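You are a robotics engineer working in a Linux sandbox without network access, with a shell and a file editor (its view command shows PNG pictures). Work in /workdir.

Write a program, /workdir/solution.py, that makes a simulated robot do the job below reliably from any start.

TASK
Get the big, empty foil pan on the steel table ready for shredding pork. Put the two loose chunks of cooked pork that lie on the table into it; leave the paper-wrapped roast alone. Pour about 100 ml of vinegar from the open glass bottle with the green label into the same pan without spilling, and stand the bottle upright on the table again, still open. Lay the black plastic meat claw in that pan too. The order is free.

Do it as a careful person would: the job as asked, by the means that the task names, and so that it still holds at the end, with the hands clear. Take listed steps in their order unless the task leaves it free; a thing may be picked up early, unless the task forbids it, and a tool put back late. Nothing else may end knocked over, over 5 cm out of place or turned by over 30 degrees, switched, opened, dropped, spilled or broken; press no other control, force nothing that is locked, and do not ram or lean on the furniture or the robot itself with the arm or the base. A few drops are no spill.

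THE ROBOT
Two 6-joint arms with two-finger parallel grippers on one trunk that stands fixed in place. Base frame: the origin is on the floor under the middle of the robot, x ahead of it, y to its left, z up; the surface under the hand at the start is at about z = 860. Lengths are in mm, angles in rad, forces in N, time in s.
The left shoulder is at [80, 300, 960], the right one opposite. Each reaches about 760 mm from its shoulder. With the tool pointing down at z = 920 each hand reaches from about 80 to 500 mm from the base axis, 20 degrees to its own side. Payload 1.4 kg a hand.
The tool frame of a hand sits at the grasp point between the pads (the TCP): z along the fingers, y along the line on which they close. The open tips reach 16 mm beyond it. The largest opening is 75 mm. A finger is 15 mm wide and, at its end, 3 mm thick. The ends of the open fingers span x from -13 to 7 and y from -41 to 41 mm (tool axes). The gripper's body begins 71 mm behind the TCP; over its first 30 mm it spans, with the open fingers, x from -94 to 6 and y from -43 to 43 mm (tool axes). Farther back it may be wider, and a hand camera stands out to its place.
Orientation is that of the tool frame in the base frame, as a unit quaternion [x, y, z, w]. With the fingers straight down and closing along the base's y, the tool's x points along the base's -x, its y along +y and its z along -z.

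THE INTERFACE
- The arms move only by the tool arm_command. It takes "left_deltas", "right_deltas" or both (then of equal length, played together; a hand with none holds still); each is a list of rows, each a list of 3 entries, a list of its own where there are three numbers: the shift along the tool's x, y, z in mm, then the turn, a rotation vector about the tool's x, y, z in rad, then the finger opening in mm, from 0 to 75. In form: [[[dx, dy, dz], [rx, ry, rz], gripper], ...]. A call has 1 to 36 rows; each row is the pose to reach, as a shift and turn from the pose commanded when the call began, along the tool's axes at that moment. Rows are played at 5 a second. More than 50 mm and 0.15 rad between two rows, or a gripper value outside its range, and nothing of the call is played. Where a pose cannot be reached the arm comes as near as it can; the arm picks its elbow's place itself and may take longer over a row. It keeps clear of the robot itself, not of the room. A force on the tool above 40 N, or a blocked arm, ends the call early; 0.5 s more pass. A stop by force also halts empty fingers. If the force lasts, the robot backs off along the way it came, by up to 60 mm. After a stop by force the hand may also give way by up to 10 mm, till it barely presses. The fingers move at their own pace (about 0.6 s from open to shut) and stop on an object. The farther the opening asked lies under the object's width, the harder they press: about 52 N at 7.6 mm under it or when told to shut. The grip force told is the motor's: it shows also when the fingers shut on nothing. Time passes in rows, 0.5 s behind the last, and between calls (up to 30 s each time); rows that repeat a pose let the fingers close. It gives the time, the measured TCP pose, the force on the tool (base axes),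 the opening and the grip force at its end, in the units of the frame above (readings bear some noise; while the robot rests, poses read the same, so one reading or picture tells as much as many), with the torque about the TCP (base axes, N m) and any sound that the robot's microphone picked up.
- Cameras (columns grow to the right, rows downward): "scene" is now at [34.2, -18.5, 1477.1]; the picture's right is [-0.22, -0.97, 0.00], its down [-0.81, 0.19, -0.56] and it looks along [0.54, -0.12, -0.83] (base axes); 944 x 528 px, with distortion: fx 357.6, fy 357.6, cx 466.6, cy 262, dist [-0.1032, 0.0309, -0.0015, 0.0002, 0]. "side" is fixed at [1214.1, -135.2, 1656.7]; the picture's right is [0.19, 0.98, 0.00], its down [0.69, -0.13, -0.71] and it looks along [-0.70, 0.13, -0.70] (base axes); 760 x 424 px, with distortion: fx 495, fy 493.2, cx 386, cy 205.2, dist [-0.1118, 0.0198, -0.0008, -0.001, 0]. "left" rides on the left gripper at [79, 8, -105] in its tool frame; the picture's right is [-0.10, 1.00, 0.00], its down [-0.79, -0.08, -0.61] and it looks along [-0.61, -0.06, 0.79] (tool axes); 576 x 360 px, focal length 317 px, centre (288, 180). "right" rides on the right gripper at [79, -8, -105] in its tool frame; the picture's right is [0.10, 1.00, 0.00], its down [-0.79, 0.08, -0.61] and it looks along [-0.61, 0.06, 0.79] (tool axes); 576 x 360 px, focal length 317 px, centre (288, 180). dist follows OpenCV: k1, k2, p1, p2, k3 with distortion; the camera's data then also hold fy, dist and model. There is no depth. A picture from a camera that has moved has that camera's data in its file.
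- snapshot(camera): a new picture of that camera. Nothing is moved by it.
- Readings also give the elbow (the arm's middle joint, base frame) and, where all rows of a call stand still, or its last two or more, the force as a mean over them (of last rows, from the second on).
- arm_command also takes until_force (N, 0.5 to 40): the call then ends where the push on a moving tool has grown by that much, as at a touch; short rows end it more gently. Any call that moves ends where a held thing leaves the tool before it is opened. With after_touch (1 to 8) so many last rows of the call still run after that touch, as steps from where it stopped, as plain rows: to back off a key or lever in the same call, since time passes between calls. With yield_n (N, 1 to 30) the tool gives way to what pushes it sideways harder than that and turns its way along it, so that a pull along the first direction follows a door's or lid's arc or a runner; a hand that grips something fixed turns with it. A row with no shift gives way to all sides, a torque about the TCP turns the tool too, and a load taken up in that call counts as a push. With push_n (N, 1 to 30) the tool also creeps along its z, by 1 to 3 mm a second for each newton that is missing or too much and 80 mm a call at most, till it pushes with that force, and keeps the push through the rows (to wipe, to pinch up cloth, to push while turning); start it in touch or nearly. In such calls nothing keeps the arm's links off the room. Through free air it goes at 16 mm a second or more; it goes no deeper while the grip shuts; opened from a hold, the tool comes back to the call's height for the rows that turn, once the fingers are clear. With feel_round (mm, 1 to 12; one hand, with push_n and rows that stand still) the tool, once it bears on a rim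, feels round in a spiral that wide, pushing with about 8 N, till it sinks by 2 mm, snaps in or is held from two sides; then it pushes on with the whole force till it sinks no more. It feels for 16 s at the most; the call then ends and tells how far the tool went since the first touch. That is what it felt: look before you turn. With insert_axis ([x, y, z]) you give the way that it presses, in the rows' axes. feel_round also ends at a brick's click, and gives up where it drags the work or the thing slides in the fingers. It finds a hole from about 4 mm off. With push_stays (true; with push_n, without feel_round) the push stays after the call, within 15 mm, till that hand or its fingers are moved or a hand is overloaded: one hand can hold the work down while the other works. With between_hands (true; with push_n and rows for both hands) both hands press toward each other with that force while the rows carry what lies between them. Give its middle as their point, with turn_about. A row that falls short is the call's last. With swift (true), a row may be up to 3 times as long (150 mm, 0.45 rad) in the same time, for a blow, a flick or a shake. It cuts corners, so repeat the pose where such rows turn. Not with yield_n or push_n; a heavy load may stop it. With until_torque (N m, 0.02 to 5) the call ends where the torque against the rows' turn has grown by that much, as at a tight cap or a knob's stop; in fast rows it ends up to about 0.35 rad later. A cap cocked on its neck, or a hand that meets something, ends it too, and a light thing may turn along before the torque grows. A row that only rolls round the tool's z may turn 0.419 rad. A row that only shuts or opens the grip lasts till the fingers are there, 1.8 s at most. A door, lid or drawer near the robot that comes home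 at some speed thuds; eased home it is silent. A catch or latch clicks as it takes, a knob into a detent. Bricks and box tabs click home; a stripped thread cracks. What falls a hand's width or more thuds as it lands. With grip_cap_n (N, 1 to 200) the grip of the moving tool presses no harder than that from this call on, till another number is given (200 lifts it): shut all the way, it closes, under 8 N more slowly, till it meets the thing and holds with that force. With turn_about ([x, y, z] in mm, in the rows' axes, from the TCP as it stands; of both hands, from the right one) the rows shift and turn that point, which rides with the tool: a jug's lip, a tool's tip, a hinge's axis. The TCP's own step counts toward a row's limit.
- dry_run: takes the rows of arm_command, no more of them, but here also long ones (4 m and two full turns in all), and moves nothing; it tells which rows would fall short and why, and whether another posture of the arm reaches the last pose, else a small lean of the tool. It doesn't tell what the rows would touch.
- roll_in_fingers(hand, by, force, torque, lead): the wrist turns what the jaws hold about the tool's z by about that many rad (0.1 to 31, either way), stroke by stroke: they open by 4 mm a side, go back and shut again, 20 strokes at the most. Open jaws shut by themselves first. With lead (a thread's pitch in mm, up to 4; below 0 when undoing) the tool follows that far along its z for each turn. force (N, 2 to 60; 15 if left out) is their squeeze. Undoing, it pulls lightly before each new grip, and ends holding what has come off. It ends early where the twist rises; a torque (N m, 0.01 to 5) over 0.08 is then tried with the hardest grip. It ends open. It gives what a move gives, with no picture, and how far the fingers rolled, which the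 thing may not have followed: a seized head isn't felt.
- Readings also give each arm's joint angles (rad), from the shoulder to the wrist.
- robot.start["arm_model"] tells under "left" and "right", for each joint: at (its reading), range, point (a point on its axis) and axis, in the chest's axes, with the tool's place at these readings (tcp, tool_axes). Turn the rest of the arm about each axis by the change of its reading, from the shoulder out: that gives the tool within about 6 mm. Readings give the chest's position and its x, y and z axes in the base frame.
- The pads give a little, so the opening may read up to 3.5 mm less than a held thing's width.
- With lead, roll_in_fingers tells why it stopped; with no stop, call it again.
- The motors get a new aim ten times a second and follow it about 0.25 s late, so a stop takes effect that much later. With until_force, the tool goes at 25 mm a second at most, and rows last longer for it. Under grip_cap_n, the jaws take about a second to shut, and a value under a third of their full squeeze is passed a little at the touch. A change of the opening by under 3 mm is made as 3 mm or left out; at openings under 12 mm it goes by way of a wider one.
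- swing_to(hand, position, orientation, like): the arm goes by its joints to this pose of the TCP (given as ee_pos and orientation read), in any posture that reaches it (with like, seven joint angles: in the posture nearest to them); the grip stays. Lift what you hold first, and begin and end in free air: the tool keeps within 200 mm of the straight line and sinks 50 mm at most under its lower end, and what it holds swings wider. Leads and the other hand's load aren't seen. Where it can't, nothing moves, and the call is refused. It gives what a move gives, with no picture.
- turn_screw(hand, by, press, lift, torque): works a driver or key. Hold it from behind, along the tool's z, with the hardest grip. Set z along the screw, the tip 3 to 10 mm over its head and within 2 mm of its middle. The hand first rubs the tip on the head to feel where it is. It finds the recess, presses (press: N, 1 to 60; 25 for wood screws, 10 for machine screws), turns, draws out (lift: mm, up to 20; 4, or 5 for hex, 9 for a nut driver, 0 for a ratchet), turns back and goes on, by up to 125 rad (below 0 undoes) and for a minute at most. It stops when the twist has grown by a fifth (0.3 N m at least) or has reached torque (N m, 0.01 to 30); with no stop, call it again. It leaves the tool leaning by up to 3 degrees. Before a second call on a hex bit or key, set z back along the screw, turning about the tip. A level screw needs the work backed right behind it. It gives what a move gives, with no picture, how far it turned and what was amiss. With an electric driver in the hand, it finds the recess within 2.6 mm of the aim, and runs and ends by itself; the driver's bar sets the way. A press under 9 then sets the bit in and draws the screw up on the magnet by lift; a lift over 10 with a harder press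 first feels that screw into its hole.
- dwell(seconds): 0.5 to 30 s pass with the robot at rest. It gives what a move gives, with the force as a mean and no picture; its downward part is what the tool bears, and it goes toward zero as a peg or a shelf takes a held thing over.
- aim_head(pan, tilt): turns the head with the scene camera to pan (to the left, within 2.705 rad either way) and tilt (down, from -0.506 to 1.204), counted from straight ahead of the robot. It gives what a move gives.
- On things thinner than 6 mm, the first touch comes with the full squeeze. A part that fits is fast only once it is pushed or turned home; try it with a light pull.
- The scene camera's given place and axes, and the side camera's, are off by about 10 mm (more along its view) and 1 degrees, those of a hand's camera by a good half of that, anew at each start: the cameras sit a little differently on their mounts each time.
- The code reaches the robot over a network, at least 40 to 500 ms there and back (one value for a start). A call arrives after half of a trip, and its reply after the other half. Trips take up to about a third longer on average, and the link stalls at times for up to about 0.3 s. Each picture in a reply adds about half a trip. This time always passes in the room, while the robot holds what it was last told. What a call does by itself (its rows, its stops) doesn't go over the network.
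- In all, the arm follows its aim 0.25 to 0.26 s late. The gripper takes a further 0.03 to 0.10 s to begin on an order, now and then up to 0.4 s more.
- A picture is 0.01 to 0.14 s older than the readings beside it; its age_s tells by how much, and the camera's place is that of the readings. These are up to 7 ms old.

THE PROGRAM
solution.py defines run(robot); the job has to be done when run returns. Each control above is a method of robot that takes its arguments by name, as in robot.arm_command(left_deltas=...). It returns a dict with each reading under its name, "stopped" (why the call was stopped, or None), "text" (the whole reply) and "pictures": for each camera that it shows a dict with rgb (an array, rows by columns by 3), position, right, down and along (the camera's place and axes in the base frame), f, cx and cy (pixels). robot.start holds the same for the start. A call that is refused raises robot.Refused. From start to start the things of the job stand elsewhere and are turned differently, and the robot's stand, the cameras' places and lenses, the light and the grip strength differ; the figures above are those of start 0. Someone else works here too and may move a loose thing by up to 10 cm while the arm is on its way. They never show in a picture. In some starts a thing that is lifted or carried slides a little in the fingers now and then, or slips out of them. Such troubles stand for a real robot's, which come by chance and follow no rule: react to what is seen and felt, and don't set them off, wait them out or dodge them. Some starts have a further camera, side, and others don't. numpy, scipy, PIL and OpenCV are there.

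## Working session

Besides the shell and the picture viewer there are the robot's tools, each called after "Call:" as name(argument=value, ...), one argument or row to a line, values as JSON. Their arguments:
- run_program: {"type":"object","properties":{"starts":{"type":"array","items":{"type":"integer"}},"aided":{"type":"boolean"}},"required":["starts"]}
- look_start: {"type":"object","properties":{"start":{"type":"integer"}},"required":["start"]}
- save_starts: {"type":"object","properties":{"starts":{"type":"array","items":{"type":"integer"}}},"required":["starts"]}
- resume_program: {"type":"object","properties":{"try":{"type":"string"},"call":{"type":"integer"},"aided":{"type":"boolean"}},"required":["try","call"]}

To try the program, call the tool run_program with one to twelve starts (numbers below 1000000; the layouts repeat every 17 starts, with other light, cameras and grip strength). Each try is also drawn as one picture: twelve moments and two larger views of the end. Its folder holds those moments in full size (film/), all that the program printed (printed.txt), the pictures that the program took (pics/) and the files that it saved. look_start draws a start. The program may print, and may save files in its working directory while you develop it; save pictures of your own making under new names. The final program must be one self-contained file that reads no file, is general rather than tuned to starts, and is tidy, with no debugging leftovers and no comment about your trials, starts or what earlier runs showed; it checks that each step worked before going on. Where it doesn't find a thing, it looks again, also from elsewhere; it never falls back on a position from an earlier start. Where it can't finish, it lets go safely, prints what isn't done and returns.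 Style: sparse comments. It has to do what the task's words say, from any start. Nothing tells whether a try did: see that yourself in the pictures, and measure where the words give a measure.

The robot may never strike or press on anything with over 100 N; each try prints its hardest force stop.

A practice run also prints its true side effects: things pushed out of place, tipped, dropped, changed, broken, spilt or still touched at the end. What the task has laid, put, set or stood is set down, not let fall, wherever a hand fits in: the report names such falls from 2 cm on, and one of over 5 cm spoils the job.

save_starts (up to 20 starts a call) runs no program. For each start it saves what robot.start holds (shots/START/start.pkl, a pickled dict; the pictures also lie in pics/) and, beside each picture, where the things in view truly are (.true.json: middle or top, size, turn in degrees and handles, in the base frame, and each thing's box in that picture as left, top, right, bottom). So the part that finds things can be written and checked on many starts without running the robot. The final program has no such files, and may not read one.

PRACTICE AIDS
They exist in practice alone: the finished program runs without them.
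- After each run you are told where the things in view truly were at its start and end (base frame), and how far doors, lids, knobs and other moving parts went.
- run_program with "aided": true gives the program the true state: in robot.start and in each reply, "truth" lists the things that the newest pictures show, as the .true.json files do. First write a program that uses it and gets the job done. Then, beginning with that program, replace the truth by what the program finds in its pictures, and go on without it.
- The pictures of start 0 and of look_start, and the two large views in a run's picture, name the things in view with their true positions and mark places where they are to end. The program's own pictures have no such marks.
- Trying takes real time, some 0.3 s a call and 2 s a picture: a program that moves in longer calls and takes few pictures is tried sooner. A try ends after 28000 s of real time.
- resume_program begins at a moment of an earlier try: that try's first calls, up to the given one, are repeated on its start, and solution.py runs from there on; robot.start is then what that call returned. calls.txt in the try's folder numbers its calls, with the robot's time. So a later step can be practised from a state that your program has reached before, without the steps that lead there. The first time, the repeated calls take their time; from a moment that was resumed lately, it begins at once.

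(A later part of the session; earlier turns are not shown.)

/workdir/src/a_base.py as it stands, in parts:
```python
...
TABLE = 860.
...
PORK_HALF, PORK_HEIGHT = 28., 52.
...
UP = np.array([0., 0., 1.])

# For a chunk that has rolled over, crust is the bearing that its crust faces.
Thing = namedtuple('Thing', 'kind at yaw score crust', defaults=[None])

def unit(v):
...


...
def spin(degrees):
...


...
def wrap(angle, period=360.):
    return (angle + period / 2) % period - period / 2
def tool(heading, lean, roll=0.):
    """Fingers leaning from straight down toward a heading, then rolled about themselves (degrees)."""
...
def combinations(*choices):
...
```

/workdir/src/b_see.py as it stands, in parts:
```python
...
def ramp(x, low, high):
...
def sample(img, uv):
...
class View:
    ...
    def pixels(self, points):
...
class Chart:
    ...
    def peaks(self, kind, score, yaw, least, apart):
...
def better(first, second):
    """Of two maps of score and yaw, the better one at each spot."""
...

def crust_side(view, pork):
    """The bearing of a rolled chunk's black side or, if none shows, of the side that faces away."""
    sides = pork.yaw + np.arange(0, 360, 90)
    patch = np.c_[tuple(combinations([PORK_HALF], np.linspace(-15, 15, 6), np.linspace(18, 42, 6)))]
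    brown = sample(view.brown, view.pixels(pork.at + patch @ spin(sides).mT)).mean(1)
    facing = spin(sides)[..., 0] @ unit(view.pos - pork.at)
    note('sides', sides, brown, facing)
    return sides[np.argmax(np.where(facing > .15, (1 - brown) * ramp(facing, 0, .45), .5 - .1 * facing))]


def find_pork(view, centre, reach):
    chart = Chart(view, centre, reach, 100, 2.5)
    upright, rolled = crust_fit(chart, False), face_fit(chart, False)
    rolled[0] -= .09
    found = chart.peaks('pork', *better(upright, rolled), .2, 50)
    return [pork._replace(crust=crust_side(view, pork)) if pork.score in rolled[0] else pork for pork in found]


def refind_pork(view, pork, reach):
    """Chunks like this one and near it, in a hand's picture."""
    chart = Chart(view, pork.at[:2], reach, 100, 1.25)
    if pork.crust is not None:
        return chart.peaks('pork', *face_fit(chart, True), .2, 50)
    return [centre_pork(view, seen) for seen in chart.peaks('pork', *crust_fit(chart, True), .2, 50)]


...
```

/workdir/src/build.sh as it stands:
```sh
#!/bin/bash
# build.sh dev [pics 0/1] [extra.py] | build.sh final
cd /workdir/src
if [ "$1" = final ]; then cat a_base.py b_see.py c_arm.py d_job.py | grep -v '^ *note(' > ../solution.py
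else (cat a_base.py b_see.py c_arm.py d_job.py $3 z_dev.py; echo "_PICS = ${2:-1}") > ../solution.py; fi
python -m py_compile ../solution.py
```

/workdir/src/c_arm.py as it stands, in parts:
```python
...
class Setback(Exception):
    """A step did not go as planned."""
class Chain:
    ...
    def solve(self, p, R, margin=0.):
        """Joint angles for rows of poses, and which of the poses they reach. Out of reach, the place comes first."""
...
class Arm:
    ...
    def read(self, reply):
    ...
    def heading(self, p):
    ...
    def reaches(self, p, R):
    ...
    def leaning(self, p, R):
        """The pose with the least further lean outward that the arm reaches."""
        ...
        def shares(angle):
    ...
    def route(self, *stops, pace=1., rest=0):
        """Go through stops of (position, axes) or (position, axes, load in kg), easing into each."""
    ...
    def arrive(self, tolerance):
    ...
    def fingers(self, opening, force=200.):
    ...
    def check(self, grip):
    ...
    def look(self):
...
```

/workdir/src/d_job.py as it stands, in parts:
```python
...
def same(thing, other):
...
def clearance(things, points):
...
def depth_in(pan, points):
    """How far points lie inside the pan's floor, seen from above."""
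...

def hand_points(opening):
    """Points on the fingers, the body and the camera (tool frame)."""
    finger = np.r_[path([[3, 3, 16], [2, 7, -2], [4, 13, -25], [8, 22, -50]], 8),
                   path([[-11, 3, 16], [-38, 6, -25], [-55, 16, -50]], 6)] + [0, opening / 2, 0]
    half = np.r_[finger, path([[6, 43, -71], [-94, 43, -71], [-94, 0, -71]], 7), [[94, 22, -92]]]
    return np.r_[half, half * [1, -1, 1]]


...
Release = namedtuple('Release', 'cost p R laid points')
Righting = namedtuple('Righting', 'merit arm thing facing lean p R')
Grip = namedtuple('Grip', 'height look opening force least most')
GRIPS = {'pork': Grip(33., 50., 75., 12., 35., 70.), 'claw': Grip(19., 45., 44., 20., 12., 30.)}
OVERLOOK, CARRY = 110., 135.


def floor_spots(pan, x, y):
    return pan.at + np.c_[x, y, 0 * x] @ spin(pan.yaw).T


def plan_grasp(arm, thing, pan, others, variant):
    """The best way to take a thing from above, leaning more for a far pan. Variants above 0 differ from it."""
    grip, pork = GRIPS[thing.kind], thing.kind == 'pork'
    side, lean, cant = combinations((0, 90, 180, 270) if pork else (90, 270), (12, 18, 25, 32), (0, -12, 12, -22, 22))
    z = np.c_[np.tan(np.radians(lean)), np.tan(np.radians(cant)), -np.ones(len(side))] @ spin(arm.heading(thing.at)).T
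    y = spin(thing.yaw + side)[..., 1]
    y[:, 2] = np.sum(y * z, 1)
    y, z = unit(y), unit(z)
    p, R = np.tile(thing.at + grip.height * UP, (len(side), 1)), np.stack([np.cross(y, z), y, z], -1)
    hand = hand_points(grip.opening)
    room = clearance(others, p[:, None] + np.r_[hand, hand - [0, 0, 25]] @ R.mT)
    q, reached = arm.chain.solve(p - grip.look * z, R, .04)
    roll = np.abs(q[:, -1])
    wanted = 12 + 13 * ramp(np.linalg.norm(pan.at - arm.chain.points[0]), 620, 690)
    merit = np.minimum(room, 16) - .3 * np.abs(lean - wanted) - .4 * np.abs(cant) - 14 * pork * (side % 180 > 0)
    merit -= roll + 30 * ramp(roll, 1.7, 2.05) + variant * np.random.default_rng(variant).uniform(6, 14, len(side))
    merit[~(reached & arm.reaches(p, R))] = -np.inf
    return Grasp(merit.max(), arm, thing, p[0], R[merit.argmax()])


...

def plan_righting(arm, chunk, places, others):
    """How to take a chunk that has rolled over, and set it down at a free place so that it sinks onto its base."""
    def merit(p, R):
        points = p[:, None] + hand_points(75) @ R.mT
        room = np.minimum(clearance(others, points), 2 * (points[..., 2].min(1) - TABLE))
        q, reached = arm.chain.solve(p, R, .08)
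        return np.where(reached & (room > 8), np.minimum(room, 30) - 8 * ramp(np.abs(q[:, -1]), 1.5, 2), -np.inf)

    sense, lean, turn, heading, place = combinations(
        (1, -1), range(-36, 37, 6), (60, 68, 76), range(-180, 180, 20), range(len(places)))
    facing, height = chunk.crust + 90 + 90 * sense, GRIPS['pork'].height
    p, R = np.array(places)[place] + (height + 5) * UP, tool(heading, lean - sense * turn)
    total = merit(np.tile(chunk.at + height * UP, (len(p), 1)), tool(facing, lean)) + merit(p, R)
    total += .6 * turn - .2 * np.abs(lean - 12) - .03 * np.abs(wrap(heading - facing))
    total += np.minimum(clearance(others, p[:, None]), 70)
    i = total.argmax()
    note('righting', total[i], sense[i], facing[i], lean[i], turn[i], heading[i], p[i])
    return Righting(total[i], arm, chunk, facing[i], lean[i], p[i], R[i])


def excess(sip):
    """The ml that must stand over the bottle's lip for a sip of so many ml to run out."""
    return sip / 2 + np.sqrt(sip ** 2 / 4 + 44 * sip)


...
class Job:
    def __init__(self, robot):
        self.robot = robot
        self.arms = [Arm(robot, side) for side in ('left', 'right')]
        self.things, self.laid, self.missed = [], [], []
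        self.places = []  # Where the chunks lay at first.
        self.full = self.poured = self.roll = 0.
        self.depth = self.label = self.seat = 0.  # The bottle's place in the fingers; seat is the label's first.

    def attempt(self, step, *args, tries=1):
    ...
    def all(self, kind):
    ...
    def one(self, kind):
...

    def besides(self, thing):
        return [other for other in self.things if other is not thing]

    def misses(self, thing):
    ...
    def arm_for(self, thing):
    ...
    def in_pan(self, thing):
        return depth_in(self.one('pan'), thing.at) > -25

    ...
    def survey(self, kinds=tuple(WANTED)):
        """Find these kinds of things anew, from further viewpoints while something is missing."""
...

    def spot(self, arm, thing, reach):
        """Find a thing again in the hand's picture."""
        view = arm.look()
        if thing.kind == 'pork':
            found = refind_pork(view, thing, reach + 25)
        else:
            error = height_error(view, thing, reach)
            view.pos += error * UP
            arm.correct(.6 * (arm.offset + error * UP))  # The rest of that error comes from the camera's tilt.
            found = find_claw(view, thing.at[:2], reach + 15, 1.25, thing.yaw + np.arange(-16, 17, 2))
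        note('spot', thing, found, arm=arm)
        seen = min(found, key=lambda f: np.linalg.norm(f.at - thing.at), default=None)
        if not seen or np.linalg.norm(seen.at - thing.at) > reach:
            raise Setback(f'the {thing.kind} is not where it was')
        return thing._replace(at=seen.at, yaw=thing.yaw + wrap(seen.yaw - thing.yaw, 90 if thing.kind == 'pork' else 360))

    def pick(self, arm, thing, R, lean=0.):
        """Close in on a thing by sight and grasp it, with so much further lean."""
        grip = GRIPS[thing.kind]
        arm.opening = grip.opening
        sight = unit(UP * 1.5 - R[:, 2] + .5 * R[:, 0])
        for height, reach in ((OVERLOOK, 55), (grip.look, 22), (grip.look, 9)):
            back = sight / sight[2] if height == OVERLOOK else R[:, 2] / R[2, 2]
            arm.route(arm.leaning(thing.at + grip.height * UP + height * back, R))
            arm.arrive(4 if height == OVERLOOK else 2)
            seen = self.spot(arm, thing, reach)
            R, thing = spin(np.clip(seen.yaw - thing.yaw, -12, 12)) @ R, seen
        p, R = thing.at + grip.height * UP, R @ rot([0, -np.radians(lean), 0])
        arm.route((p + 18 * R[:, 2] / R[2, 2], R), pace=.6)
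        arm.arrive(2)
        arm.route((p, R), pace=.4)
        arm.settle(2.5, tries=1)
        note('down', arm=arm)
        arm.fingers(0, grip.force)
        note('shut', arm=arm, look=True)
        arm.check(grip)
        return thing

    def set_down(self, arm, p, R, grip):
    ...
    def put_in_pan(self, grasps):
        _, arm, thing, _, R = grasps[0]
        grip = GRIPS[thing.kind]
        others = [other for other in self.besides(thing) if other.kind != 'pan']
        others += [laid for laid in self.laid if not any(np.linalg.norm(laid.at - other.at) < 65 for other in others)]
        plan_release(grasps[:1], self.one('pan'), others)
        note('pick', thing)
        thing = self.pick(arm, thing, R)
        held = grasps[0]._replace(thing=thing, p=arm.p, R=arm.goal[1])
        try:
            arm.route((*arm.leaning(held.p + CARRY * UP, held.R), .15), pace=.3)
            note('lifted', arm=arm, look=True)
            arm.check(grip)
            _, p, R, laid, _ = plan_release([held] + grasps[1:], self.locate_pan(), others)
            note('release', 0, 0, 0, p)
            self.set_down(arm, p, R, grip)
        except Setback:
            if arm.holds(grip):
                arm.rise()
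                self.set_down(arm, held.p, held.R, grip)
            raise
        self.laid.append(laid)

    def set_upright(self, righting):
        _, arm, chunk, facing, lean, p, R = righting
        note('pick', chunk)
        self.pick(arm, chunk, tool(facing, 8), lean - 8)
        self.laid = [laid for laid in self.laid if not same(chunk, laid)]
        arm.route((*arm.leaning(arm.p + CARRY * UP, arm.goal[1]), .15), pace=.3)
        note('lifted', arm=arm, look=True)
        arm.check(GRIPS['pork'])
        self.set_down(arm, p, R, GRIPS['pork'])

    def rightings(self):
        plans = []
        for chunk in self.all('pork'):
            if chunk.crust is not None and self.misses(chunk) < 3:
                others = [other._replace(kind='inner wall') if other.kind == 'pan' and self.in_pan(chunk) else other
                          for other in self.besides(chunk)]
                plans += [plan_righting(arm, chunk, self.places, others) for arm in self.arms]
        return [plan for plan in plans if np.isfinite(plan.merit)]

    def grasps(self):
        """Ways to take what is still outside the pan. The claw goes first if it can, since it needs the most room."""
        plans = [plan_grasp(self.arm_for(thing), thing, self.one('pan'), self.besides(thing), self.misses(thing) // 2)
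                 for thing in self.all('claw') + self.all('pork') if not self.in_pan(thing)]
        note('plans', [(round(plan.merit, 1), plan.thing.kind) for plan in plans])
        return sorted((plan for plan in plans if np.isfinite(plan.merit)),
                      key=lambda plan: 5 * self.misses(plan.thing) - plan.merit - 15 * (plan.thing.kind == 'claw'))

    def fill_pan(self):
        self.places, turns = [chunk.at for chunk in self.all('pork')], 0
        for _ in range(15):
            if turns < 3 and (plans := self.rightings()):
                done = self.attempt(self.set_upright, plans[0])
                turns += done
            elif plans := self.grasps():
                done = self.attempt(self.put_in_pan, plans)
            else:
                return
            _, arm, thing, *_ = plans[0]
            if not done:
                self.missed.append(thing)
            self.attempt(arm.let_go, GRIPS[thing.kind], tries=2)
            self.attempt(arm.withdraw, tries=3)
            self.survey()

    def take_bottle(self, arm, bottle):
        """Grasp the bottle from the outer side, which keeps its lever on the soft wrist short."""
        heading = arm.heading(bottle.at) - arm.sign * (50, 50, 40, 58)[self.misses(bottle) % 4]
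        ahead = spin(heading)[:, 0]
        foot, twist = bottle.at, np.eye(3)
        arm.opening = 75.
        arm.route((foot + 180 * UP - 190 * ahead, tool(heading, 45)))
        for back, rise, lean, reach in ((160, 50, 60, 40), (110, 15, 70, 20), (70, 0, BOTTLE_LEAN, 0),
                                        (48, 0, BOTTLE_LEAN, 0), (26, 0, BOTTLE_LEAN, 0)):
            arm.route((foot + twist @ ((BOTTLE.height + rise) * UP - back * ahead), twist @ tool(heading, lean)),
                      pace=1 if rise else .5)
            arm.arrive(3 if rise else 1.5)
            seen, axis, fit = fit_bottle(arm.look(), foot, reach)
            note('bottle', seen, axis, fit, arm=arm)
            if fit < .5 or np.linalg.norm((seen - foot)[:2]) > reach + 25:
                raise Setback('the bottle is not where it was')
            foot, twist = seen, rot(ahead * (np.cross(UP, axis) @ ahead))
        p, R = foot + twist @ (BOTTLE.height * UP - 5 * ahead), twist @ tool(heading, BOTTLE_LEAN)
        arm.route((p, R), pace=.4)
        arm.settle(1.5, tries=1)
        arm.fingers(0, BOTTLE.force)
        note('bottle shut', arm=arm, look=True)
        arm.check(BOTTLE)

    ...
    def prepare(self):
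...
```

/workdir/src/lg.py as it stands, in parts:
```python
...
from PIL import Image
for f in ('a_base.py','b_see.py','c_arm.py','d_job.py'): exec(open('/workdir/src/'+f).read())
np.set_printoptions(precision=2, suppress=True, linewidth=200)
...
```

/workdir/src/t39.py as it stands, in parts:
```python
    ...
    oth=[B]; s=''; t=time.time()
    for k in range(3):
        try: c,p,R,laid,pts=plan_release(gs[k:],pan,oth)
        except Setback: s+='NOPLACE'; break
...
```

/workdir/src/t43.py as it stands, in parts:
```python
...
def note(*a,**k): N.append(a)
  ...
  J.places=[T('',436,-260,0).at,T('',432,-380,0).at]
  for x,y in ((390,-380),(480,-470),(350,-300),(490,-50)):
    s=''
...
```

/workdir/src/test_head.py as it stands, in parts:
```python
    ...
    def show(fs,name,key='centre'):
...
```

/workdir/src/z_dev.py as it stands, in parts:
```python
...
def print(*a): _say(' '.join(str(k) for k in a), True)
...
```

```bash
cd /workdir/src; python - <<'E'
s=open('d_job.py').read()
s=s.replace('''def plan_righting(arm, chunk, places, others):''','''def plan_righting(arm, chunk, places, pan, others):''')
s=s.replace('''        room = np.minimum(clearance(others, points), 2 * (points[..., 2].min(1) - TABLE))
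''','''        wall = pan._replace(kind='inner wall') if inside(pan, p[0]) else pan
        room = np.minimum(clearance(others + [wall], points), 2 * (points[..., 2].min(1) - TABLE))
''')
s=s.replace("total += np.minimum(clearance(others, p[:, None]), 70)","total += np.minimum(clearance(others + [pan], p[:, None]), 70)")
s=s.replace('''def hand_points(''','''def inside(pan, point):
    return depth_in(pan, point) > -25


def hand_points(''')
s=s.replace("return depth_in(self.one('pan'), thing.at) > -25","return inside(self.one('pan'), thing.at)")
a=s.index("    def rightings(self):"); b=s.index("    def grasps(self):")
s=s[:a]+'''    def rightings(self):
        plans = [plan_righting(arm, chunk, self.places, self.one('pan'), self.obstacles(chunk))
                 for chunk in self.all('pork') if chunk.crust is not None and self.misses(chunk) < 3
                 for arm in self.arms]
        return [plan for plan in plans if np.isfinite(plan.merit)]

'''+s[b:]
s=s.replace('''        others = [other for other in self.besides(thing) if other.kind != 'pan']
        others += [laid for laid in self.laid if not any(np.linalg.norm(laid.at - other.at) < 65 for other in others)]
        plan_release''','''        others = self.obstacles(thing)
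        plan_release''')
s=s.replace('''    def besides(self, thing):
        return [other for other in self.things if other is not thing]
''','''    def obstacles(self, thing):
        """The other things but for the pan, with those that were laid into it and don't show."""
        hidden = [laid for laid in self.laid if not any(same(laid, seen) for seen in self.things)]
        return [other for other in self.things + hidden if other is not thing and other.kind != 'pan']
''')
s=s.replace("self.one('pan'), self.besides(thing), self.misses(thing) // 2)","self.one('pan'), self.obstacles(thing), self.misses(thing) // 2)")
s=s.replace("    room = clearance(others, p[:, None] + np.r_[hand","    room = clearance(others + [pan], p[:, None] + np.r_[hand")
open('d_job.py','w').write(s)
E
grep -n besides d_job.py; sed -i 's/for x,y in ((390,-380),(480,-470),(350,-300),(490,-50)):/for x,y in ((490,-60),(480,30)):/; s/T(.pork.,490,40,0)/T("pork",490,40 if y<0 else -60,0)/' t43.py; python t43.py; sed -n 20,40p x4.py
```

```text
2.220446049250313e-16 0.67738325360365
-100 490 -60  | 180: r m155 s1 l12 t60 h80 | 135: r m161 s1 l12 t60 h-100 | 90: r m160 s1 l12 t60 h-100 | 45: none | 0: none | -90: r m166 s1 l12 t60 h80 0.9
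-100 480 30  | 180: r m145 s1 l18 t60 h60 | 135: r m150 s-1 l-6 t60 h60 | 90: none | 45: none | 0: none | -90: r m169 s1 l30 t76 h80 0.9
0 490 -60  | 180: r m152 s1 l18 t60 h-80 | 135: r m138 s-1 l-12 t60 h80 | 90: none | 45: none | 0: none | -90: r m152 s-1 l-6 t60 h-80 0.9
0 480 30  | 180: none | 135: none | 90: none | 45: none | 0: none | -90: r m153 s1 l36 t76 h80 1.0
100 490 -60  | 180: none | 135: none | 90: l m144 s-1 l-12 t68 h0 | 45: none | 0: none | -90: none 1.0
100 480 30  | 180: none | 135: none | 90: l m146 s-1 l-6 t60 h-20 | 45: none | 0: none | -90: none 0.9
        o = Thing('pork', np.r_[ts[1 - it % 2]['centre'][:2], TABLE], ts[1 - it % 2]['yaw'], 1)
        g = plan_grasp(arm, th, pan, [pan, o] + job.all('claw'))
        R = g.R; arm.opening = 75.
        sight = unit(UP * 1.5 - R[:, 2] + .5 * R[:, 0])
        try:
            for height, err in ((OVERLOOK, 20), (grip.look, 6), (grip.look, 2)):
                back = sight / sight[2] if height == OVERLOOK else R[:, 2] / R[2, 2]
                arm.route(arm.leaning(at + grip.height * UP + height * back + rng.normal(0, err, 3) * [1, 1, 0], R))
                arm.look(); note('look', height, th, arm=arm)
            p = at + grip.height * UP
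            arm.route((p + 18 * R[:, 2] / R[2, 2], R), pace=.6); arm.arrive(2)
            arm.route((p, R), pace=.4); arm.fingers(0, 20)
            arm.route((p + 70 * UP, R, .15))
            R2 = tool(arm.heading(p) + rng.uniform(-25, 25), 0) @ spin(0)
            ax = unit(R[:, 1] * [1, 1, 0]); s = np.sign(np.cross(ax, R[:, 2]) @ spin(arm.heading(p))[:, 0])
            R2 = spin(rng.uniform(-40, 40)) @ rot(ax * s * np.radians(rng.uniform(50, 58))) @ R
            arm.route((homes[it % 2] + 110 * UP, R2)); arm.route((homes[it % 2] + 62 * UP, R2), pace=.6)
        except Setback as e: print(e)
        arm.fingers(75); job.attempt(arm.withdraw)
    job.head_view(); note('truth')
    for view, c, r in job.views(): note('view', c, r, arm=None)
```

```bash
cd /workdir/src; cat > x6.py <<'E'


def _cube(robot):
    return [t for t in robot.truth if 'piece' in t['name'] and t['size'][0] < 60][0]

def run(robot):
    job = Job(robot); job.prepare()
    rng = np.random.default_rng(int(abs(robot.start['right_ee_pos'][0] * 1000 + robot.start['left_ee_pos'][1] * 77)))
    arm = job.arms[1]; grip = GRIPS['pork']; pan = job.one('pan')
    job.places = [c.at for c in job.all('pork')]; home = min(job.places, key=lambda p: p[1])
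    for it in range(4):
        t = _cube(robot)
        if t['tilt'] > 30: break
        th = min(job.all('pork'), key=lambda c: np.linalg.norm(c.at[:2] - t['centre'][:2]))
        try:
            h = th.yaw + 90 * np.round((arm.heading(th.at) - th.yaw) / 90)
            job.pick(arm, th, tool(h, 5))
            arm.route((*arm.leaning(arm.p + 80 * UP, arm.goal[1]), .15))
            for _ in range(50):
                yaw = rng.uniform(-115, 115); p = home + [rng.uniform(-50, 40), rng.uniform(-70, 10), 0]; sense = rng.choice([1, 1, -1])
                R2 = tool(arm.heading(p) + yaw, 5 + 52 * sense)
                if arm.reaches(np.array([p + 55 * UP, p + 90 * UP]), np.array([R2, R2])).all() and clearance(job.obstacles(th) + [pan], (p + 55 * UP + hand_points(75) @ R2.T)[None])[0] > 20: break
            arm.route((p + 90 * UP, R2)); arm.route((p + 55 * UP, R2), pace=.6)
        except Setback as e: print(e)
        arm.fingers(75); job.attempt(arm.withdraw); job.survey(); job.missed = []
        t = _cube(robot)
        print('TIPPED', t['centre'], t['tilt'], 'crust', round(wrap(arm.heading(p) + yaw + 90 + 90 * sense)), 'seen', [c.crust for c in job.all('pork')])
        for k in range(4):
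            plans = job.rightings()
            if not plans: break
            if not job.attempt(job.set_upright, plans[0]): job.missed.append(plans[0].thing)
            job.attempt(arm.let_go, grip); job.attempt(arm.withdraw, tries=3); job.survey()
            t = _cube(robot); print('  ->', t['centre'], t['tilt'], 'seen', [c.crust for c in job.all('pork')])
E
./build.sh dev 1 x6.py
```

```text
(no output)
```

Call:
run_program(
  starts=[0,12,5],
  aided=true,
)

```text
start 0: the program ran to its end; ended at 116 s after 75 calls; force stops 0; side effects: pork right piece8 tipped; picture: runs/023_start0/film.png
truly, at the start (base frame, mm): piece of pork middle [436.0, -260.0, 885.0], turned 0.0 degrees; big foil pan middle [630.0, -10.0, 900.0], turned 0.0 degrees; piece of pork middle [432.0, -380.0, 887.0], turned 0.0 degrees; condiment bottle middle [550.0, 280.0, 976.0], turned 0.0 degrees; carving table top [800.0, 250.0, 860.0], turned 0.0 degrees; meat claw middle [632.0, -266.0, 871.0], turned 8.0 degrees; lid middle [420.0, 250.0, 869.0], turned 0.0 degrees; middle table drawer middle [511.0, 250.0, 719.0], slid to 0.0 (shut 0.0, open 380.0); right table drawer middle [511.0, -440.0, 719.0], slid to 0.0 (shut 0.0, open 380.0); kitchen scale tare button middle [614.0, -525.0, 879.0], slid to -0.0 (shut 0.0, open 2.0); kitchen scale middle [700.0, -470.0, 869.0], turned -90.0 degrees
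truly, at the end (base frame, mm): piece of pork middle [429.0, -264.0, 885.0], turned -3.0 degrees; big foil pan middle [630.0, -7.0, 900.0], turned -1.0 degrees; piece of pork middle [441.0, -190.0, 888.0], turned -6.0 degrees; condiment bottle middle [550.0, 280.0, 976.0], turned 0.0 degrees; carving table top [800.0, 250.0, 860.0], turned 0.0 degrees; meat claw middle [632.0, -266.0, 871.0], turned 8.0 degrees; lid middle [420.0, 250.0, 869.0], turned 0.0 degrees; right table drawer middle [511.0, -440.0, 719.0], slid to 0.0 (shut 0.0, open 380.0); kitchen scale tare button middle [614.0, -525.0, 879.0], slid to -0.0 (shut 0.0, open 2.0)
truly, parts that move: middle table drawer slides from 0 (shut) to 380 (open) mm: 0 at the start, 0 to 0 on the way, 0 at the end; right table drawer slides from 0 (shut) to 380 (open) mm: 0 at the start, 0 to 0 on the way, 0 at the end; kitchen scale tare button slides from 0 (shut) to 2 (open) mm: -0 at the start, -0 to -0 on the way, -0 at the end
TIPPED [442.0, -339.0, 888.0] 90 crust 154 seen [np.float64(150.0)]
  -> [441.0, -190.0, 888.0] 90 seen [None, np.float64(126.0)]

start 12: the program ran to its end; ended at 291 s after 211 calls; force stops 0; side effects: none; picture: runs/023_start12/film.png
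truly, at the start (base frame, mm): piece of pork middle [436.0, -360.0, 885.0], turned 0.0 degrees; big foil pan middle [630.0, -110.0, 900.0], turned 0.0 degrees; piece of pork middle [432.0, -480.0, 887.0], turned 0.0 degrees; condiment bottle middle [550.0, 180.0, 976.0], turned 0.0 degrees; carving table top [800.0, 150.0, 860.0], turned 0.0 degrees; meat claw middle [632.0, -366.0, 871.0], turned 8.0 degrees; lid middle [420.0, 150.0, 869.0], turned 0.0 degrees; middle table drawer middle [511.0, 150.0, 719.0], slid to 0.0 (shut 0.0, open 380.0); right table drawer middle [511.0, -540.0, 719.0], slid to 0.0 (shut 0.0, open 380.0)
truly, at the end (base frame, mm): piece of pork middle [436.0, -360.0, 885.0], turned 0.0 degrees; big foil pan middle [630.0, -110.0, 900.0], turned 0.0 degrees; piece of pork middle [447.0, -507.0, 887.0], turned -29.0 degrees; condiment bottle middle [550.0, 180.0, 976.0], turned 0.0 degrees; carving table top [800.0, 150.0, 860.0], turned 0.0 degrees; meat claw middle [632.0, -366.0, 871.0], turned 8.0 degrees; lid middle [420.0, 150.0, 869.0], turned 0.0 degrees; right table drawer middle [511.0, -540.0, 719.0], slid to 0.0 (shut 0.0, open 380.0)
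truly, parts that move: middle table drawer slides from 0 (shut) to 380 (open) mm: 0 at the start, 0 to 0 on the way, 0 at the end; right table drawer slides from 0 (shut) to 380 (open) mm: 0 at the start, 0 to 0 on the way, 0 at the end; kitchen scale tare button slides from 0 (shut) to 2 (open) mm: -0 at the start, -0 to -0 on the way, -0 at the end
TIPPED [458.0, -550.0, 888.0] 90 crust 103 seen [np.float64(96.0), None]
  -> [445.0, -515.0, 887.0] 0 seen [None, None, np.float64(138.0)]
TIPPED [455.0, -526.0, 888.0] 90 crust 143 seen [np.float64(132.0), None]
  -> [445.0, -509.0, 887.0] 0 seen [None, np.float64(138.0), None]
TIPPED [447.0, -532.0, 888.0] 90 crust 136 seen [np.float64(144.0), None]
  -> [443.0, -507.0, 887.0] 0 seen [None, np.float64(138.0), None]
TIPPED [410.0, -532.0, 888.0] 90 crust 91 seen [np.float64(96.0), None]
  -> [447.0, -507.0, 887.0] 0 seen [None, None, np.float64(132.0)]

start 5: the program ran to its end; ended at 194 s after 147 calls; force stops 0; side effects: pork right piece8 tipped; picture: runs/023_start5/film.png
truly, at the start (base frame, mm): piece of pork middle [436.0, -160.0, 885.0], turned 0.0 degrees; big foil pan middle [630.0, 90.0, 900.0], turned 0.0 degrees; piece of pork middle [432.0, -280.0, 887.0], turned 0.0 degrees; condiment bottle middle [550.0, 380.0, 976.0], turned 0.0 degrees; carving table top [800.0, 350.0, 860.0], turned 0.0 degrees; meat claw middle [632.0, -166.0, 871.0], turned 8.0 degrees; lid middle [420.0, 350.0, 869.0], turned 0.0 degrees; middle table drawer middle [511.0, 350.0, 719.0], slid to 0.0 (shut 0.0, open 380.0); right table drawer middle [511.0, -340.0, 719.0], slid to 0.0 (shut 0.0, open 380.0); kitchen scale middle [700.0, -370.0, 869.0], turned -90.0 degrees
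truly, at the end (base frame, mm): piece of pork middle [436.0, -160.0, 885.0], turned 0.0 degrees; big foil pan middle [630.0, 90.0, 900.0], turned 0.0 degrees; piece of pork middle [415.0, -267.0, 888.0], turned 84.0 degrees; condiment bottle middle [550.0, 380.0, 976.0], turned 0.0 degrees; carving table top [800.0, 350.0, 860.0], turned 0.0 degrees; meat claw middle [632.0, -166.0, 871.0], turned 8.0 degrees; lid middle [420.0, 350.0, 869.0], turned 0.0 degrees; kitchen scale tare button middle [614.0, -425.0, 879.0], slid to -0.0 (shut 0.0, open 2.0)
truly, parts that move: middle table drawer slides from 0 (shut) to 380 (open) mm: 0 at the start, 0 to 0 on the way, 0 at the end; right table drawer slides from 0 (shut) to 380 (open) mm: 0 at the start, 0 to 0 on the way, 0 at the end; kitchen scale tare button slides from 0 (shut) to 2 (open) mm: -0 at the start, -0 to -0 on the way, -0 at the end
TIPPED [456.0, -316.0, 888.0] 90 crust -139 seen [None, np.float64(-48.0)]
  -> [417.0, -270.0, 888.0] 90 seen [None, np.float64(0.0)]
  -> [409.0, -270.0, 888.0] 90 seen [None, np.float64(90.0)]
  -> [434.0, -270.0, 884.0] 174 seen [None, np.float64(-12.0)]
  -> [415.0, -267.0, 888.0] 90 seen [None, np.float64(0.0)]
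```

```bash
cd /workdir/runs; grep -v "sides\|height" 023_start0/notes.txt | tail -22 | cut -c1-210; echo; grep "survey\|righting\|sides\|TIPPED\|->" 023_start5/notes.txt | cut -c1-200 | tail -28; grep survey 023_start12/notes.txt | tail -1
```

```text
#33 t46 survey [pan(631,10 y0 s0.71) pork(452,-305 y-30 s0.41) claw(579,-237 y6 s0.43) bottle(555,285 y0 s0.75)]
#35 t50 survey [pan(631,10 y0 s0.71) pork(452,-305 y-30 s0.41) claw(579,-237 y6 s0.43) bottle(555,285 y0 s0.75)]
#37 t52 survey [pan(631,10 y0 s0.71) pork(452,-305 y-30 s0.41) claw(579,-237 y6 s0.43) bottle(555,285 y0 s0.75)]
#40 t61 survey [pan(631,10 y0 s0.71) pork(452,-305 y-30 s0.41) claw(579,-237 y6 s0.43) bottle(555,285 y0 s0.75)]
#43 t69 survey [pan(631,10 y0 s0.71) pork(452,-305 y-30 s0.41) claw(579,-237 y6 s0.43) bottle(555,285 y0 s0.75)]
TIPPED [442.0, -339.0, 888.0] 90 crust 154 seen [np.float64(150.0)]
#43 t69 righting -inf 1 330.000 -36 60 -180 [ 442.5 -345.   898. ]
#43 t69 righting 170.500 1 330.000 30 76 -80 [ 427.5 -227.5  898. ]
#43 t69 pick pork(452,-305 y-30 s0.41)
#45 t73 spot pork(452,-305 y-30 s0.41) [pork(452,-341 y-24 s0.58)] | p[ 426.6 -292.5 1005.3] e[-0.9 -1.9  2.3] r[-0.1 -0.4 -0.1] w75.1 f0 load0.000
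#49 t77 spot pork(452,-341 y-24 s0.41) [pork(450,-344 y-24 s0.60)] | p[ 445.7 -337.7  941.5] e[-0.4  0.7 -1.5] r[0.1 0.5 0.2] w75.1 f0 load0.000
#53 t80 spot pork(450,-344 y-24 s0.41) [pork(450,-344 y-24 s0.61)] | p[ 441.9 -341.4  943.1] e[-1.7 -0.5  0.1] r[ 0.2 -0.1 -0. ] w75.1 f0 load0.000
#58 t86 down  | p[ 451.2 -343.8  894.2] e[ 1.2 -0.1  1.2] r[-0.3 -0.3  0.3] w75.1 f0 load0.000
#60 t90 shut  | p[ 451.7 -344.5  893. ] e[ 1.7 -0.8  0. ] r[-0.2 -0.3  0.3] w53.4 f8 load0.000
#62 t94 lifted  | p[ 454.8 -344.  1022.5] e[ 3.1  0.5 -5.5] r[-0.1  0.2  0.3] w53.4 f8 load0.150
#64 t99 over pan(631,10 y0 s0.71) | p[ 430.9 -228.6 1025.9] e[ 3.4 -1.1 -7.1] r[-0.9  0.7  0.7] w53.4 f8 load0.150
#68 t104 placed  | p[ 428.  -225.7  912.9] e[ 0.5  1.8 13.9] r[ 0.4  0.8 -0.6] w52.4 f12 load0.050
#70 t107 open  | p[ 429.5 -225.   913.7] e[ 2.   2.5 14.7] r[ 1.1  0.7 -1.1] w70.4 f0 load0.050
#75 t115 survey [pan(632,13 y-0 s0.72) pork(420,-230 y6 s0.36) pork(448,-170 y36 s0.30) claw(579,-237 y6 s0.42) bottle(555,285 y0 s0.67)]
  -> [441.0, -190.0, 888.0] 90 seen [None, np.float64(126.0)]
#75 t115 righting -inf 1 306.000 -36 60 -180 [ 442.5 -345.   898. ]
#75 t115 righting -inf 1 306.000 -36 60 -180 [ 442.5 -345.   898. ]

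#8 t11 survey [pan(625,110 y1 s0.69) pork(418,-145 y6 s0.44) pork(438,-268 y6 s0.43) claw(573,-150 y6 s0.42) bottle(540,396 y0 s0.74)]
#30 t42 sides [-48.  42. 132. 222.] [1.   0.08 1.   0.  ] [-0.61 -0.13  0.61  0.13]
#30 t42 survey [pan(625,110 y1 s0.69) pork(418,-145 y6 s0.43) pork(458,-298 y-48 s0.35) claw(573,-150 y6 s0.42) bottle(543,396 y0 s0.74)]
TIPPED [456.0, -316.0, 888.0] 90 crust -139 seen [None, np.float64(-48.0)]
#30 t42 righting -inf 1 132.000 -36 60 -180 [ 417.5 -145.   898. ]
#30 t42 righting 159.760 -1 -48.000 -12 60 0 [ 437.5 -267.5  898. ]
#60 t81 sides [  0.  90. 180. 270.] [1.   0.55 0.84 0.78] [-0.48  0.32  0.48 -0.32]
#60 t81 survey [pan(625,110 y1 s0.69) pork(418,-145 y6 s0.44) claw(573,-150 y6 s0.42) bottle(540,396 y0 s0.75)]
#62 t84 sides [  0.  90. 180. 270.] [1.   0.98 0.88 0.77] [-0.51  0.29  0.51 -0.29]
#62 t84 survey [pan(625,110 y1 s0.69) pork(422,-145 y6 s0.41) pork(420,-252 y0 s0.34) claw(573,-150 y6 s0.42) bottle(540,396 y0 s0.75)]
  -> [417.0, -270.0, 888.0] 90 seen [None, np.float64(0.0)]
#62 t84 righting -inf 1 180.000 -36 60 -180 [ 417.5 -145.   898. ]
#62 t84 righting 157.431 -1 0.000 -12 60 0 [ 437.5 -267.5  898. ]
#87 t117 sides [  0.  90. 180. 270.] [0.93 0.08 0.89 1.  ] [-0.48  0.32  0.48 -0.32]
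#87 t117 survey [pan(625,109 y0 s0.68) pork(418,-145 y6 s0.44) pork(410,-248 y0 s0.37) claw(573,-150 y6 s0.43) bottle(540,396 y0 s0.76)]
  -> [409.0, -270.0, 888.0] 90 seen [None, np.float64(90.0)]
#87 t117 righting -inf 1 270.000 -36 60 -180 [ 417.5 -145.   898. ]
#87 t117 righting 163.046 1 270.000 24 68 -100 [ 437.5 -267.5  898. ]
#115 t155 sides [-12.  78. 168. 258.] [1. 0. 1. 1.] [-0.56  0.2   0.56 -0.2 ]
#115 t155 survey [pan(625,110 y0 s0.69) pork(418,-145 y6 s0.44) pork(435,-248 y-12 s0.41) claw(573,-150 y6 s0.42) bottle(540,396 y0 s0.76)]
  -> [434.0, -270.0, 884.0] 174 seen [None, np.float64(-12.0)]
#115 t155 righting -inf 1 168.000 -36 60 -180 [ 417.5 -145.   898. ]
#115 t155 righting 156.819 -1 -12.000 -12 60 0 [ 437.5 -267.5  898. ]
#147 t194 sides [  0.  90. 180. 270.] [0.89 0.31 0.68 0.88] [-0.48  0.32  0.48 -0.32]
#147 t194 survey [pan(625,109 y1 s0.69) pork(418,-145 y6 s0.44) pork(410,-250 y0 s0.37) claw(573,-150 y6 s0.42) bottle(540,396 y0 s0.76)]
  -> [415.0, -267.0, 888.0] 90 seen [None, np.float64(0.0)]
#211 t290 survey [pan(633,-114 y1 s0.53) pork(422,-370 y6 s0.41) pork(458,-532 y-30 s0.39) pork(422,-495 y-48 s0.32) claw(582,-378 y6 s0.39) bottle(540,180 y0 s0.71)]
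```

```bash
cd /workdir/src; python - <<'E'
s=open('a_base.py').read()
s=s.replace("# For a chunk that has rolled over, crust is the bearing that its crust faces.\nThing = namedtuple('Thing', 'kind at yaw score crust', defaults=[None])","Thing = namedtuple('Thing', 'kind at yaw score rolled', defaults=[False])")
open('a_base.py','w').write(s)
s=open('b_see.py').read()
a=s.index("def crust_side"); b=s.index("def find_pork")
s=s[:a]+'''def shows_crust(view, pork, side):
    """Whether a rolled chunk is black on the side that lies so many degrees from its yaw."""
    patch = np.c_[tuple(combinations([PORK_HALF], np.linspace(-15, 15, 6), np.linspace(15, 38, 6)))]
    note('crust', side, sample(view.brown, view.pixels(pork.at + patch @ spin(pork.yaw + side).T)).mean())
    return sample(view.brown, view.pixels(pork.at + patch @ spin(pork.yaw + side).T)).mean() < .6


'''+s[b:]
s=s.replace('''    found = chart.peaks('pork', *better(upright, rolled), .2, 50)
    return [pork._replace(crust=crust_side(view, pork)) if pork.score in rolled[0] else pork for pork in found]
''','''    return [pork._replace(rolled=pork.score not in upright[0]) for pork in chart.peaks('pork', *better(upright, rolled), .2, 68)]
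''')
s=s.replace("if pork.crust is not None:","if pork.rolled:")
open('b_see.py','w').write(s)
s=open('d_job.py').read()
a=s.index("def plan_righting"); b=s.index("def excess")
s=s[:a]+'''def plan_righting(arm, chunk, crust, places, pan, others):
    """For a chunk whose crust faces that bearing: the heading and lean to take it with, and the pose at one of the
    places from which it sinks onto its base."""
    def merit(p, R):
        points = p[:, None] + hand_points(75) @ R.mT
        wall = pan._replace(kind='inner wall') if inside(pan, p[0]) else pan
        room = np.minimum(clearance(others + [wall], points), 2 * (points[..., 2].min(1) - TABLE))
        q, reached = arm.chain.solve(p, R, .08)
        return np.where(reached & (room > 8), np.minimum(room, 30) - 8 * ramp(np.abs(q[:, -1]), 1.5, 2), -np.inf)

    sense, lean, turn, heading, place = combinations(
        (1, -1), range(-36, 37, 6), (60, 68, 76), range(-180, 180, 20), range(len(places)))
    facing, height = crust + 90 + 90 * sense, GRIPS['pork'].height
    p, R = np.array(places)[place] + (height + 5) * UP, tool(heading, lean - sense * turn)
    total = merit(np.tile(chunk.at + height * UP, (len(p), 1)), tool(facing, lean)) + merit(p, R)
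    total += .6 * turn - .2 * np.abs(lean - 12) - .03 * np.abs(wrap(heading - facing))
    total += np.minimum(clearance(others + [pan], p[:, None]), 45) - .2 * np.linalg.norm(p - chunk.at, axis=1)
    i = total.argmax()
    note('righting', total[i], sense[i], facing[i], lean[i], turn[i], heading[i], p[i])
    if np.isinf(total[i]):
        raise Setback('there is no room to turn the chunk upright')
    return facing[i], lean[i], p[i], R[i]


'''+s[b:]
s=s.replace('''Righting = namedtuple('Righting', 'merit arm thing facing lean p R')
''','')
s=s.replace('''def floor_spots(''','''def overlook(thing, R):
    """Where the TCP has to be for a first look at a thing."""
    sight = UP * 1.5 - R[:, 2] + .5 * R[:, 0]
    return thing.at + GRIPS[thing.kind].height * UP + 110 * sight / sight[2]


def floor_spots(''')
s=s.replace("OVERLOOK, CARRY = 110., 135.","CARRY = 135.")
s=s.replace('''    def spot(self, arm, thing, reach):
        """Find a thing again in the hand's picture."""
        view = arm.look()
''','''    def spot(self, arm, view, thing, reach):
        """Find a thing again in the hand's picture."""
''')
a=s.index("        sight = unit(UP * 1.5"); b=s.index("            R, thing = spin(np.clip")
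s=s[:a]+'''        for far, reach in ((True, 55), (False, 22), (False, 9)):
            p = overlook(thing, R) if far else thing.at + grip.height * UP + grip.look * R[:, 2] / R[2, 2]
            arm.route(arm.leaning(p, R))
            arm.arrive(4 if far else 2)
            seen = self.spot(arm, arm.look(), thing, reach)
'''+s[b:]
a=s.index("    def set_upright("); b=s.index("    def grasps(self):")
s=s[:a]+'''    def find_crust(self, arm, chunk):
        """Look at a rolled chunk from side to side. If no side is black, go by one that can't be seen."""
        arm.opening, unseen = 75., []
        for side in sorted(range(0, 360, 90), key=lambda side: -abs(wrap(chunk.yaw + side - arm.heading(chunk.at)))):
            R = tool(chunk.yaw + side + 180, 8)
            p, R = arm.leaning(overlook(chunk, R), R)
            if not arm.reaches(p[None], R[None])[0]:
                unseen.append(side)
                continue
            arm.route((p, R))
            arm.arrive(4)
            view = arm.look()
            chunk = self.spot(arm, view, chunk, 55)
            if shows_crust(view, chunk, side):
                return chunk, chunk.yaw + side
        return chunk, chunk.yaw + (unseen + [0])[0]

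    def set_upright(self, arm, chunk):
        grip, others = GRIPS['pork'], self.obstacles(chunk)
        note('pick', chunk)
        seen, crust = self.find_crust(arm, chunk)
        places = [home.at for home in self.homes]
        shift = seen.at - chunk.at  # The head's error, which all that it has seen shares.
        places = [at + shift for at in places + [chunk.at] * (not self.in_pan(chunk))]
        pan, *others = [other._replace(at=other.at + shift) for other in [self.one('pan')] + others]
        facing, lean, p, R = plan_righting(arm, seen, crust, places, pan, others)
        self.pick(arm, seen, tool(facing, 8), lean - 8)
        self.laid = [laid for laid in self.laid if not same(chunk, laid)]
        arm.route((*arm.leaning(arm.p + CARRY * UP, arm.goal[1]), .15), pace=.3)
        note('lifted', arm=arm, look=True)
        arm.check(grip)
        self.set_down(arm, p, R, grip)

'''+s[b:]
a=s.index("    def fill_pan(self):"); b=s.index("    def take_bottle(")
s=s[:a]+'''    def fill_pan(self):
        self.homes, turns = self.all('pork'), 0
        for _ in range(15):
            rolled = [chunk for chunk in self.all('pork') if chunk.rolled and self.misses(chunk) < 2]
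            if rolled and self.homes and turns < 3:
                arm, thing = self.arm_for(self.homes[0]), rolled[0]
                done = self.attempt(self.set_upright, arm, thing)
                turns += done
            elif grasps := self.grasps():
                arm, thing = grasps[0].arm, grasps[0].thing
                done = self.attempt(self.put_in_pan, grasps)
            else:
                return
            if not done:
                self.missed.append(thing)
            self.attempt(arm.let_go, GRIPS[thing.kind], tries=2)
            self.attempt(arm.withdraw, tries=3)
            self.survey()

'''+s[b:]
s=s.replace('''        self.things, self.laid, self.missed = [], [], []
        self.places = []  # Where the chunks lay at first.
''','''        self.things, self.laid, self.missed = [], [], []
        self.homes = []  # The chunks as they lay at first.
''')
open('d_job.py','w').write(s)
s=open('x6.py').read()
s=s.replace("job.places = [c.at for c in job.all('pork')]; home = min(job.places, key=lambda p: p[1])","job.homes = job.all('pork'); home = min([h.at for h in job.homes], key=lambda p: p[1])")
s=s.replace("c.crust for","c.rolled for").replace('''            plans = job.rightings()
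            if not plans: break
            if not job.attempt(job.set_upright, plans[0]): job.missed.append(plans[0].thing)
''','''            plans = [c for c in job.all('pork') if c.rolled]
            if not plans: break
            job.attempt(job.set_upright, arm, plans[0])
''').replace("range(4):\n            plans","range(3):\n            plans").replace("for it in range(4)","for it in range(5)").replace("rng.choice([1, 1, -1])","rng.choice([1, -1])")
open('x6.py','w').write(s)
E
./build.sh dev 1 x6.py
```

```text
(no output)
```

Call:
run_program(
  starts=[0,5,3],
  aided=true,
)

```text
start 0: the program ran to its end; ended at 219 s after 139 calls; force stops 0; side effects: pork right piece8 tipped; picture: runs/024_start0/film.png
truly, at the start (base frame, mm): piece of pork middle [436.0, -260.0, 885.0], turned 0.0 degrees; big foil pan middle [630.0, -10.0, 900.0], turned 0.0 degrees; piece of pork middle [432.0, -380.0, 887.0], turned 0.0 degrees; condiment bottle middle [550.0, 280.0, 976.0], turned 0.0 degrees; carving table top [800.0, 250.0, 860.0], turned 0.0 degrees; meat claw middle [632.0, -266.0, 871.0], turned 8.0 degrees; lid middle [420.0, 250.0, 869.0], turned 0.0 degrees; middle table drawer middle [511.0, 250.0, 719.0], slid to 0.0 (shut 0.0, open 380.0); right table drawer middle [511.0, -440.0, 719.0], slid to 0.0 (shut 0.0, open 380.0); kitchen scale tare button middle [614.0, -525.0, 879.0], slid to -0.0 (shut 0.0, open 2.0); kitchen scale middle [700.0, -470.0, 869.0], turned -90.0 degrees
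truly, at the end (base frame, mm): piece of pork middle [436.0, -260.0, 885.0], turned 0.0 degrees; big foil pan middle [630.0, -10.0, 900.0], turned 0.0 degrees; piece of pork middle [437.0, -408.0, 888.0], turned -169.0 degrees; condiment bottle middle [550.0, 280.0, 976.0], turned 0.0 degrees; carving table top [800.0, 250.0, 860.0], turned 0.0 degrees; meat claw middle [632.0, -266.0, 871.0], turned 8.0 degrees; lid middle [420.0, 250.0, 869.0], turned 0.0 degrees; right table drawer middle [511.0, -440.0, 719.0], slid to 0.0 (shut 0.0, open 380.0); kitchen scale tare button middle [614.0, -525.0, 879.0], slid to -0.0 (shut 0.0, open 2.0)
truly, parts that move: middle table drawer slides from 0 (shut) to 380 (open) mm: 0 at the start, 0 to 0 on the way, 0 at the end; right table drawer slides from 0 (shut) to 380 (open) mm: 0 at the start, 0 to 0 on the way, 0 at the end; kitchen scale tare button slides from 0 (shut) to 2 (open) mm: -0 at the start, -0 to -0 on the way, -0 at the end
TIPPED [434.0, -333.0, 888.0] 90 crust 154 seen [True]
  -> [446.0, -345.0, 887.0] 0 seen [False]
stopped in row 3 (right hand): the held thing left the tool; the commanded pose is now the measured one
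TIPPED [440.0, -352.0, 887.0] 0 crust 154 seen [False, False]
TIPPED [437.0, -408.0, 888.0] 90 crust 95 seen [False]

start 5: the program ran to its end; ended at 388 s after 286 calls; force stops 0; side effects: none; picture: runs/024_start5/film.png
truly, at the start (base frame, mm): piece of pork middle [436.0, -160.0, 885.0], turned 0.0 degrees; big foil pan middle [630.0, 90.0, 900.0], turned 0.0 degrees; piece of pork middle [432.0, -280.0, 887.0], turned 0.0 degrees; condiment bottle middle [550.0, 380.0, 976.0], turned 0.0 degrees; carving table top [800.0, 350.0, 860.0], turned 0.0 degrees; meat claw middle [632.0, -166.0, 871.0], turned 8.0 degrees; lid middle [420.0, 350.0, 869.0], turned 0.0 degrees; middle table drawer middle [511.0, 350.0, 719.0], slid to 0.0 (shut 0.0, open 380.0); right table drawer middle [511.0, -340.0, 719.0], slid to 0.0 (shut 0.0, open 380.0); kitchen scale middle [700.0, -370.0, 869.0], turned -90.0 degrees
truly, at the end (base frame, mm): piece of pork middle [436.0, -160.0, 885.0], turned 0.0 degrees; big foil pan middle [630.0, 90.0, 900.0], turned 0.0 degrees; piece of pork middle [387.0, -238.0, 887.0], turned -98.0 degrees; condiment bottle middle [550.0, 380.0, 976.0], turned 0.0 degrees; carving table top [800.0, 350.0, 860.0], turned 0.0 degrees; meat claw middle [632.0, -166.0, 871.0], turned 8.0 degrees; lid middle [420.0, 350.0, 869.0], turned 0.0 degrees; kitchen scale tare button middle [614.0, -425.0, 879.0], slid to -0.0 (shut 0.0, open 2.0)
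truly, parts that move: middle table drawer slides from 0 (shut) to 380 (open) mm: 0 at the start, 0 to 0 on the way, 0 at the end; right table drawer slides from 0 (shut) to 380 (open) mm: 0 at the start, 0 to 0 on the way, 0 at the end; kitchen scale tare button slides from 0 (shut) to 2 (open) mm: -0 at the start, -0 to -0 on the way, -0 at the end
TIPPED [454.0, -321.0, 888.0] 90 crust -139 seen [False, True]
  -> [452.0, -319.0, 887.0] 0 seen [False, False]
TIPPED [372.0, -313.0, 888.0] 90 crust 163 seen [False, True]
  -> [378.0, -319.0, 887.0] 0 seen [False, False]
TIPPED [459.0, -302.0, 888.0] 90 crust -169 seen [True, False]
  -> [456.0, -309.0, 887.0] 0 seen [False, False]
TIPPED [405.0, -273.0, 888.0] 90 crust -140 seen [True, False]
  -> [405.0, -274.0, 887.0] 0 seen [False, False]
TIPPED [386.0, -235.0, 888.0] 90 crust 137 seen [False, True]
  -> [387.0, -238.0, 887.0] 0 seen [False, False]

start 3: the program ran to its end; ended at 351 s after 253 calls; force stops 0; side effects: none; picture: runs/024_start3/film.png
truly, at the start (base frame, mm): piece of pork middle [436.0, -260.0, 885.0], turned 0.0 degrees; big foil pan middle [630.0, -10.0, 900.0], turned 0.0 degrees; piece of pork middle [432.0, -380.0, 887.0], turned 0.0 degrees; condiment bottle middle [550.0, 280.0, 976.0], turned 0.0 degrees; carving table top [800.0, 250.0, 860.0], turned 0.0 degrees; meat claw middle [632.0, -266.0, 871.0], turned 8.0 degrees; lid middle [420.0, 250.0, 869.0], turned 0.0 degrees; middle table drawer middle [511.0, 250.0, 719.0], slid to 0.0 (shut 0.0, open 380.0); right table drawer middle [511.0, -440.0, 719.0], slid to 0.0 (shut 0.0, open 380.0); kitchen scale tare button middle [614.0, -525.0, 879.0], slid to -0.0 (shut 0.0, open 2.0); kitchen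 scale middle [700.0, -470.0, 869.0], turned -90.0 degrees
truly, at the end (base frame, mm): piece of pork middle [436.0, -260.0, 885.0], turned 0.0 degrees; big foil pan middle [630.0, -10.0, 900.0], turned 0.0 degrees; piece of pork middle [420.0, -407.0, 887.0], turned 80.0 degrees; condiment bottle middle [550.0, 280.0, 976.0], turned 0.0 degrees; carving table top [800.0, 250.0, 860.0], turned 0.0 degrees; meat claw middle [632.0, -266.0, 871.0], turned 8.0 degrees; lid middle [420.0, 250.0, 869.0], turned 0.0 degrees; kitchen scale tare button middle [614.0, -525.0, 879.0], slid to -0.0 (shut 0.0, open 2.0); right table drawer middle [511.0, -440.0, 719.0], slid to 0.0 (shut 0.0, open 380.0)
truly, parts that move: middle table drawer slides from 0 (shut) to 380 (open) mm: 0 at the start, 0 to 0 on the way, 0 at the end; right table drawer slides from 0 (shut) to 380 (open) mm: 0 at the start, 0 to 0 on the way, 0 at the end; kitchen scale tare button slides from 0 (shut) to 2 (open) mm: -0 at the start, -0 to -0 on the way, -0 at the end
TIPPED [467.0, -445.0, 888.0] 90 crust 76 seen [False, True]
  -> [458.0, -447.0, 887.0] 0 seen [False, False]
TIPPED [463.0, -405.0, 887.0] 0 crust -121 seen [False, False]
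TIPPED [380.0, -424.0, 888.0] 90 crust 119 seen [False, True]
  -> [372.0, -431.0, 887.0] 0 seen [False, False]
TIPPED [400.0, -486.0, 888.0] 90 crust -121 seen [True, False]
  -> [390.0, -476.0, 887.0] 0 seen [False, False]
TIPPED [429.0, -417.0, 888.0] 90 crust 160 seen [True, False]
  -> [420.0, -407.0, 887.0] 0 seen [False, False]
```

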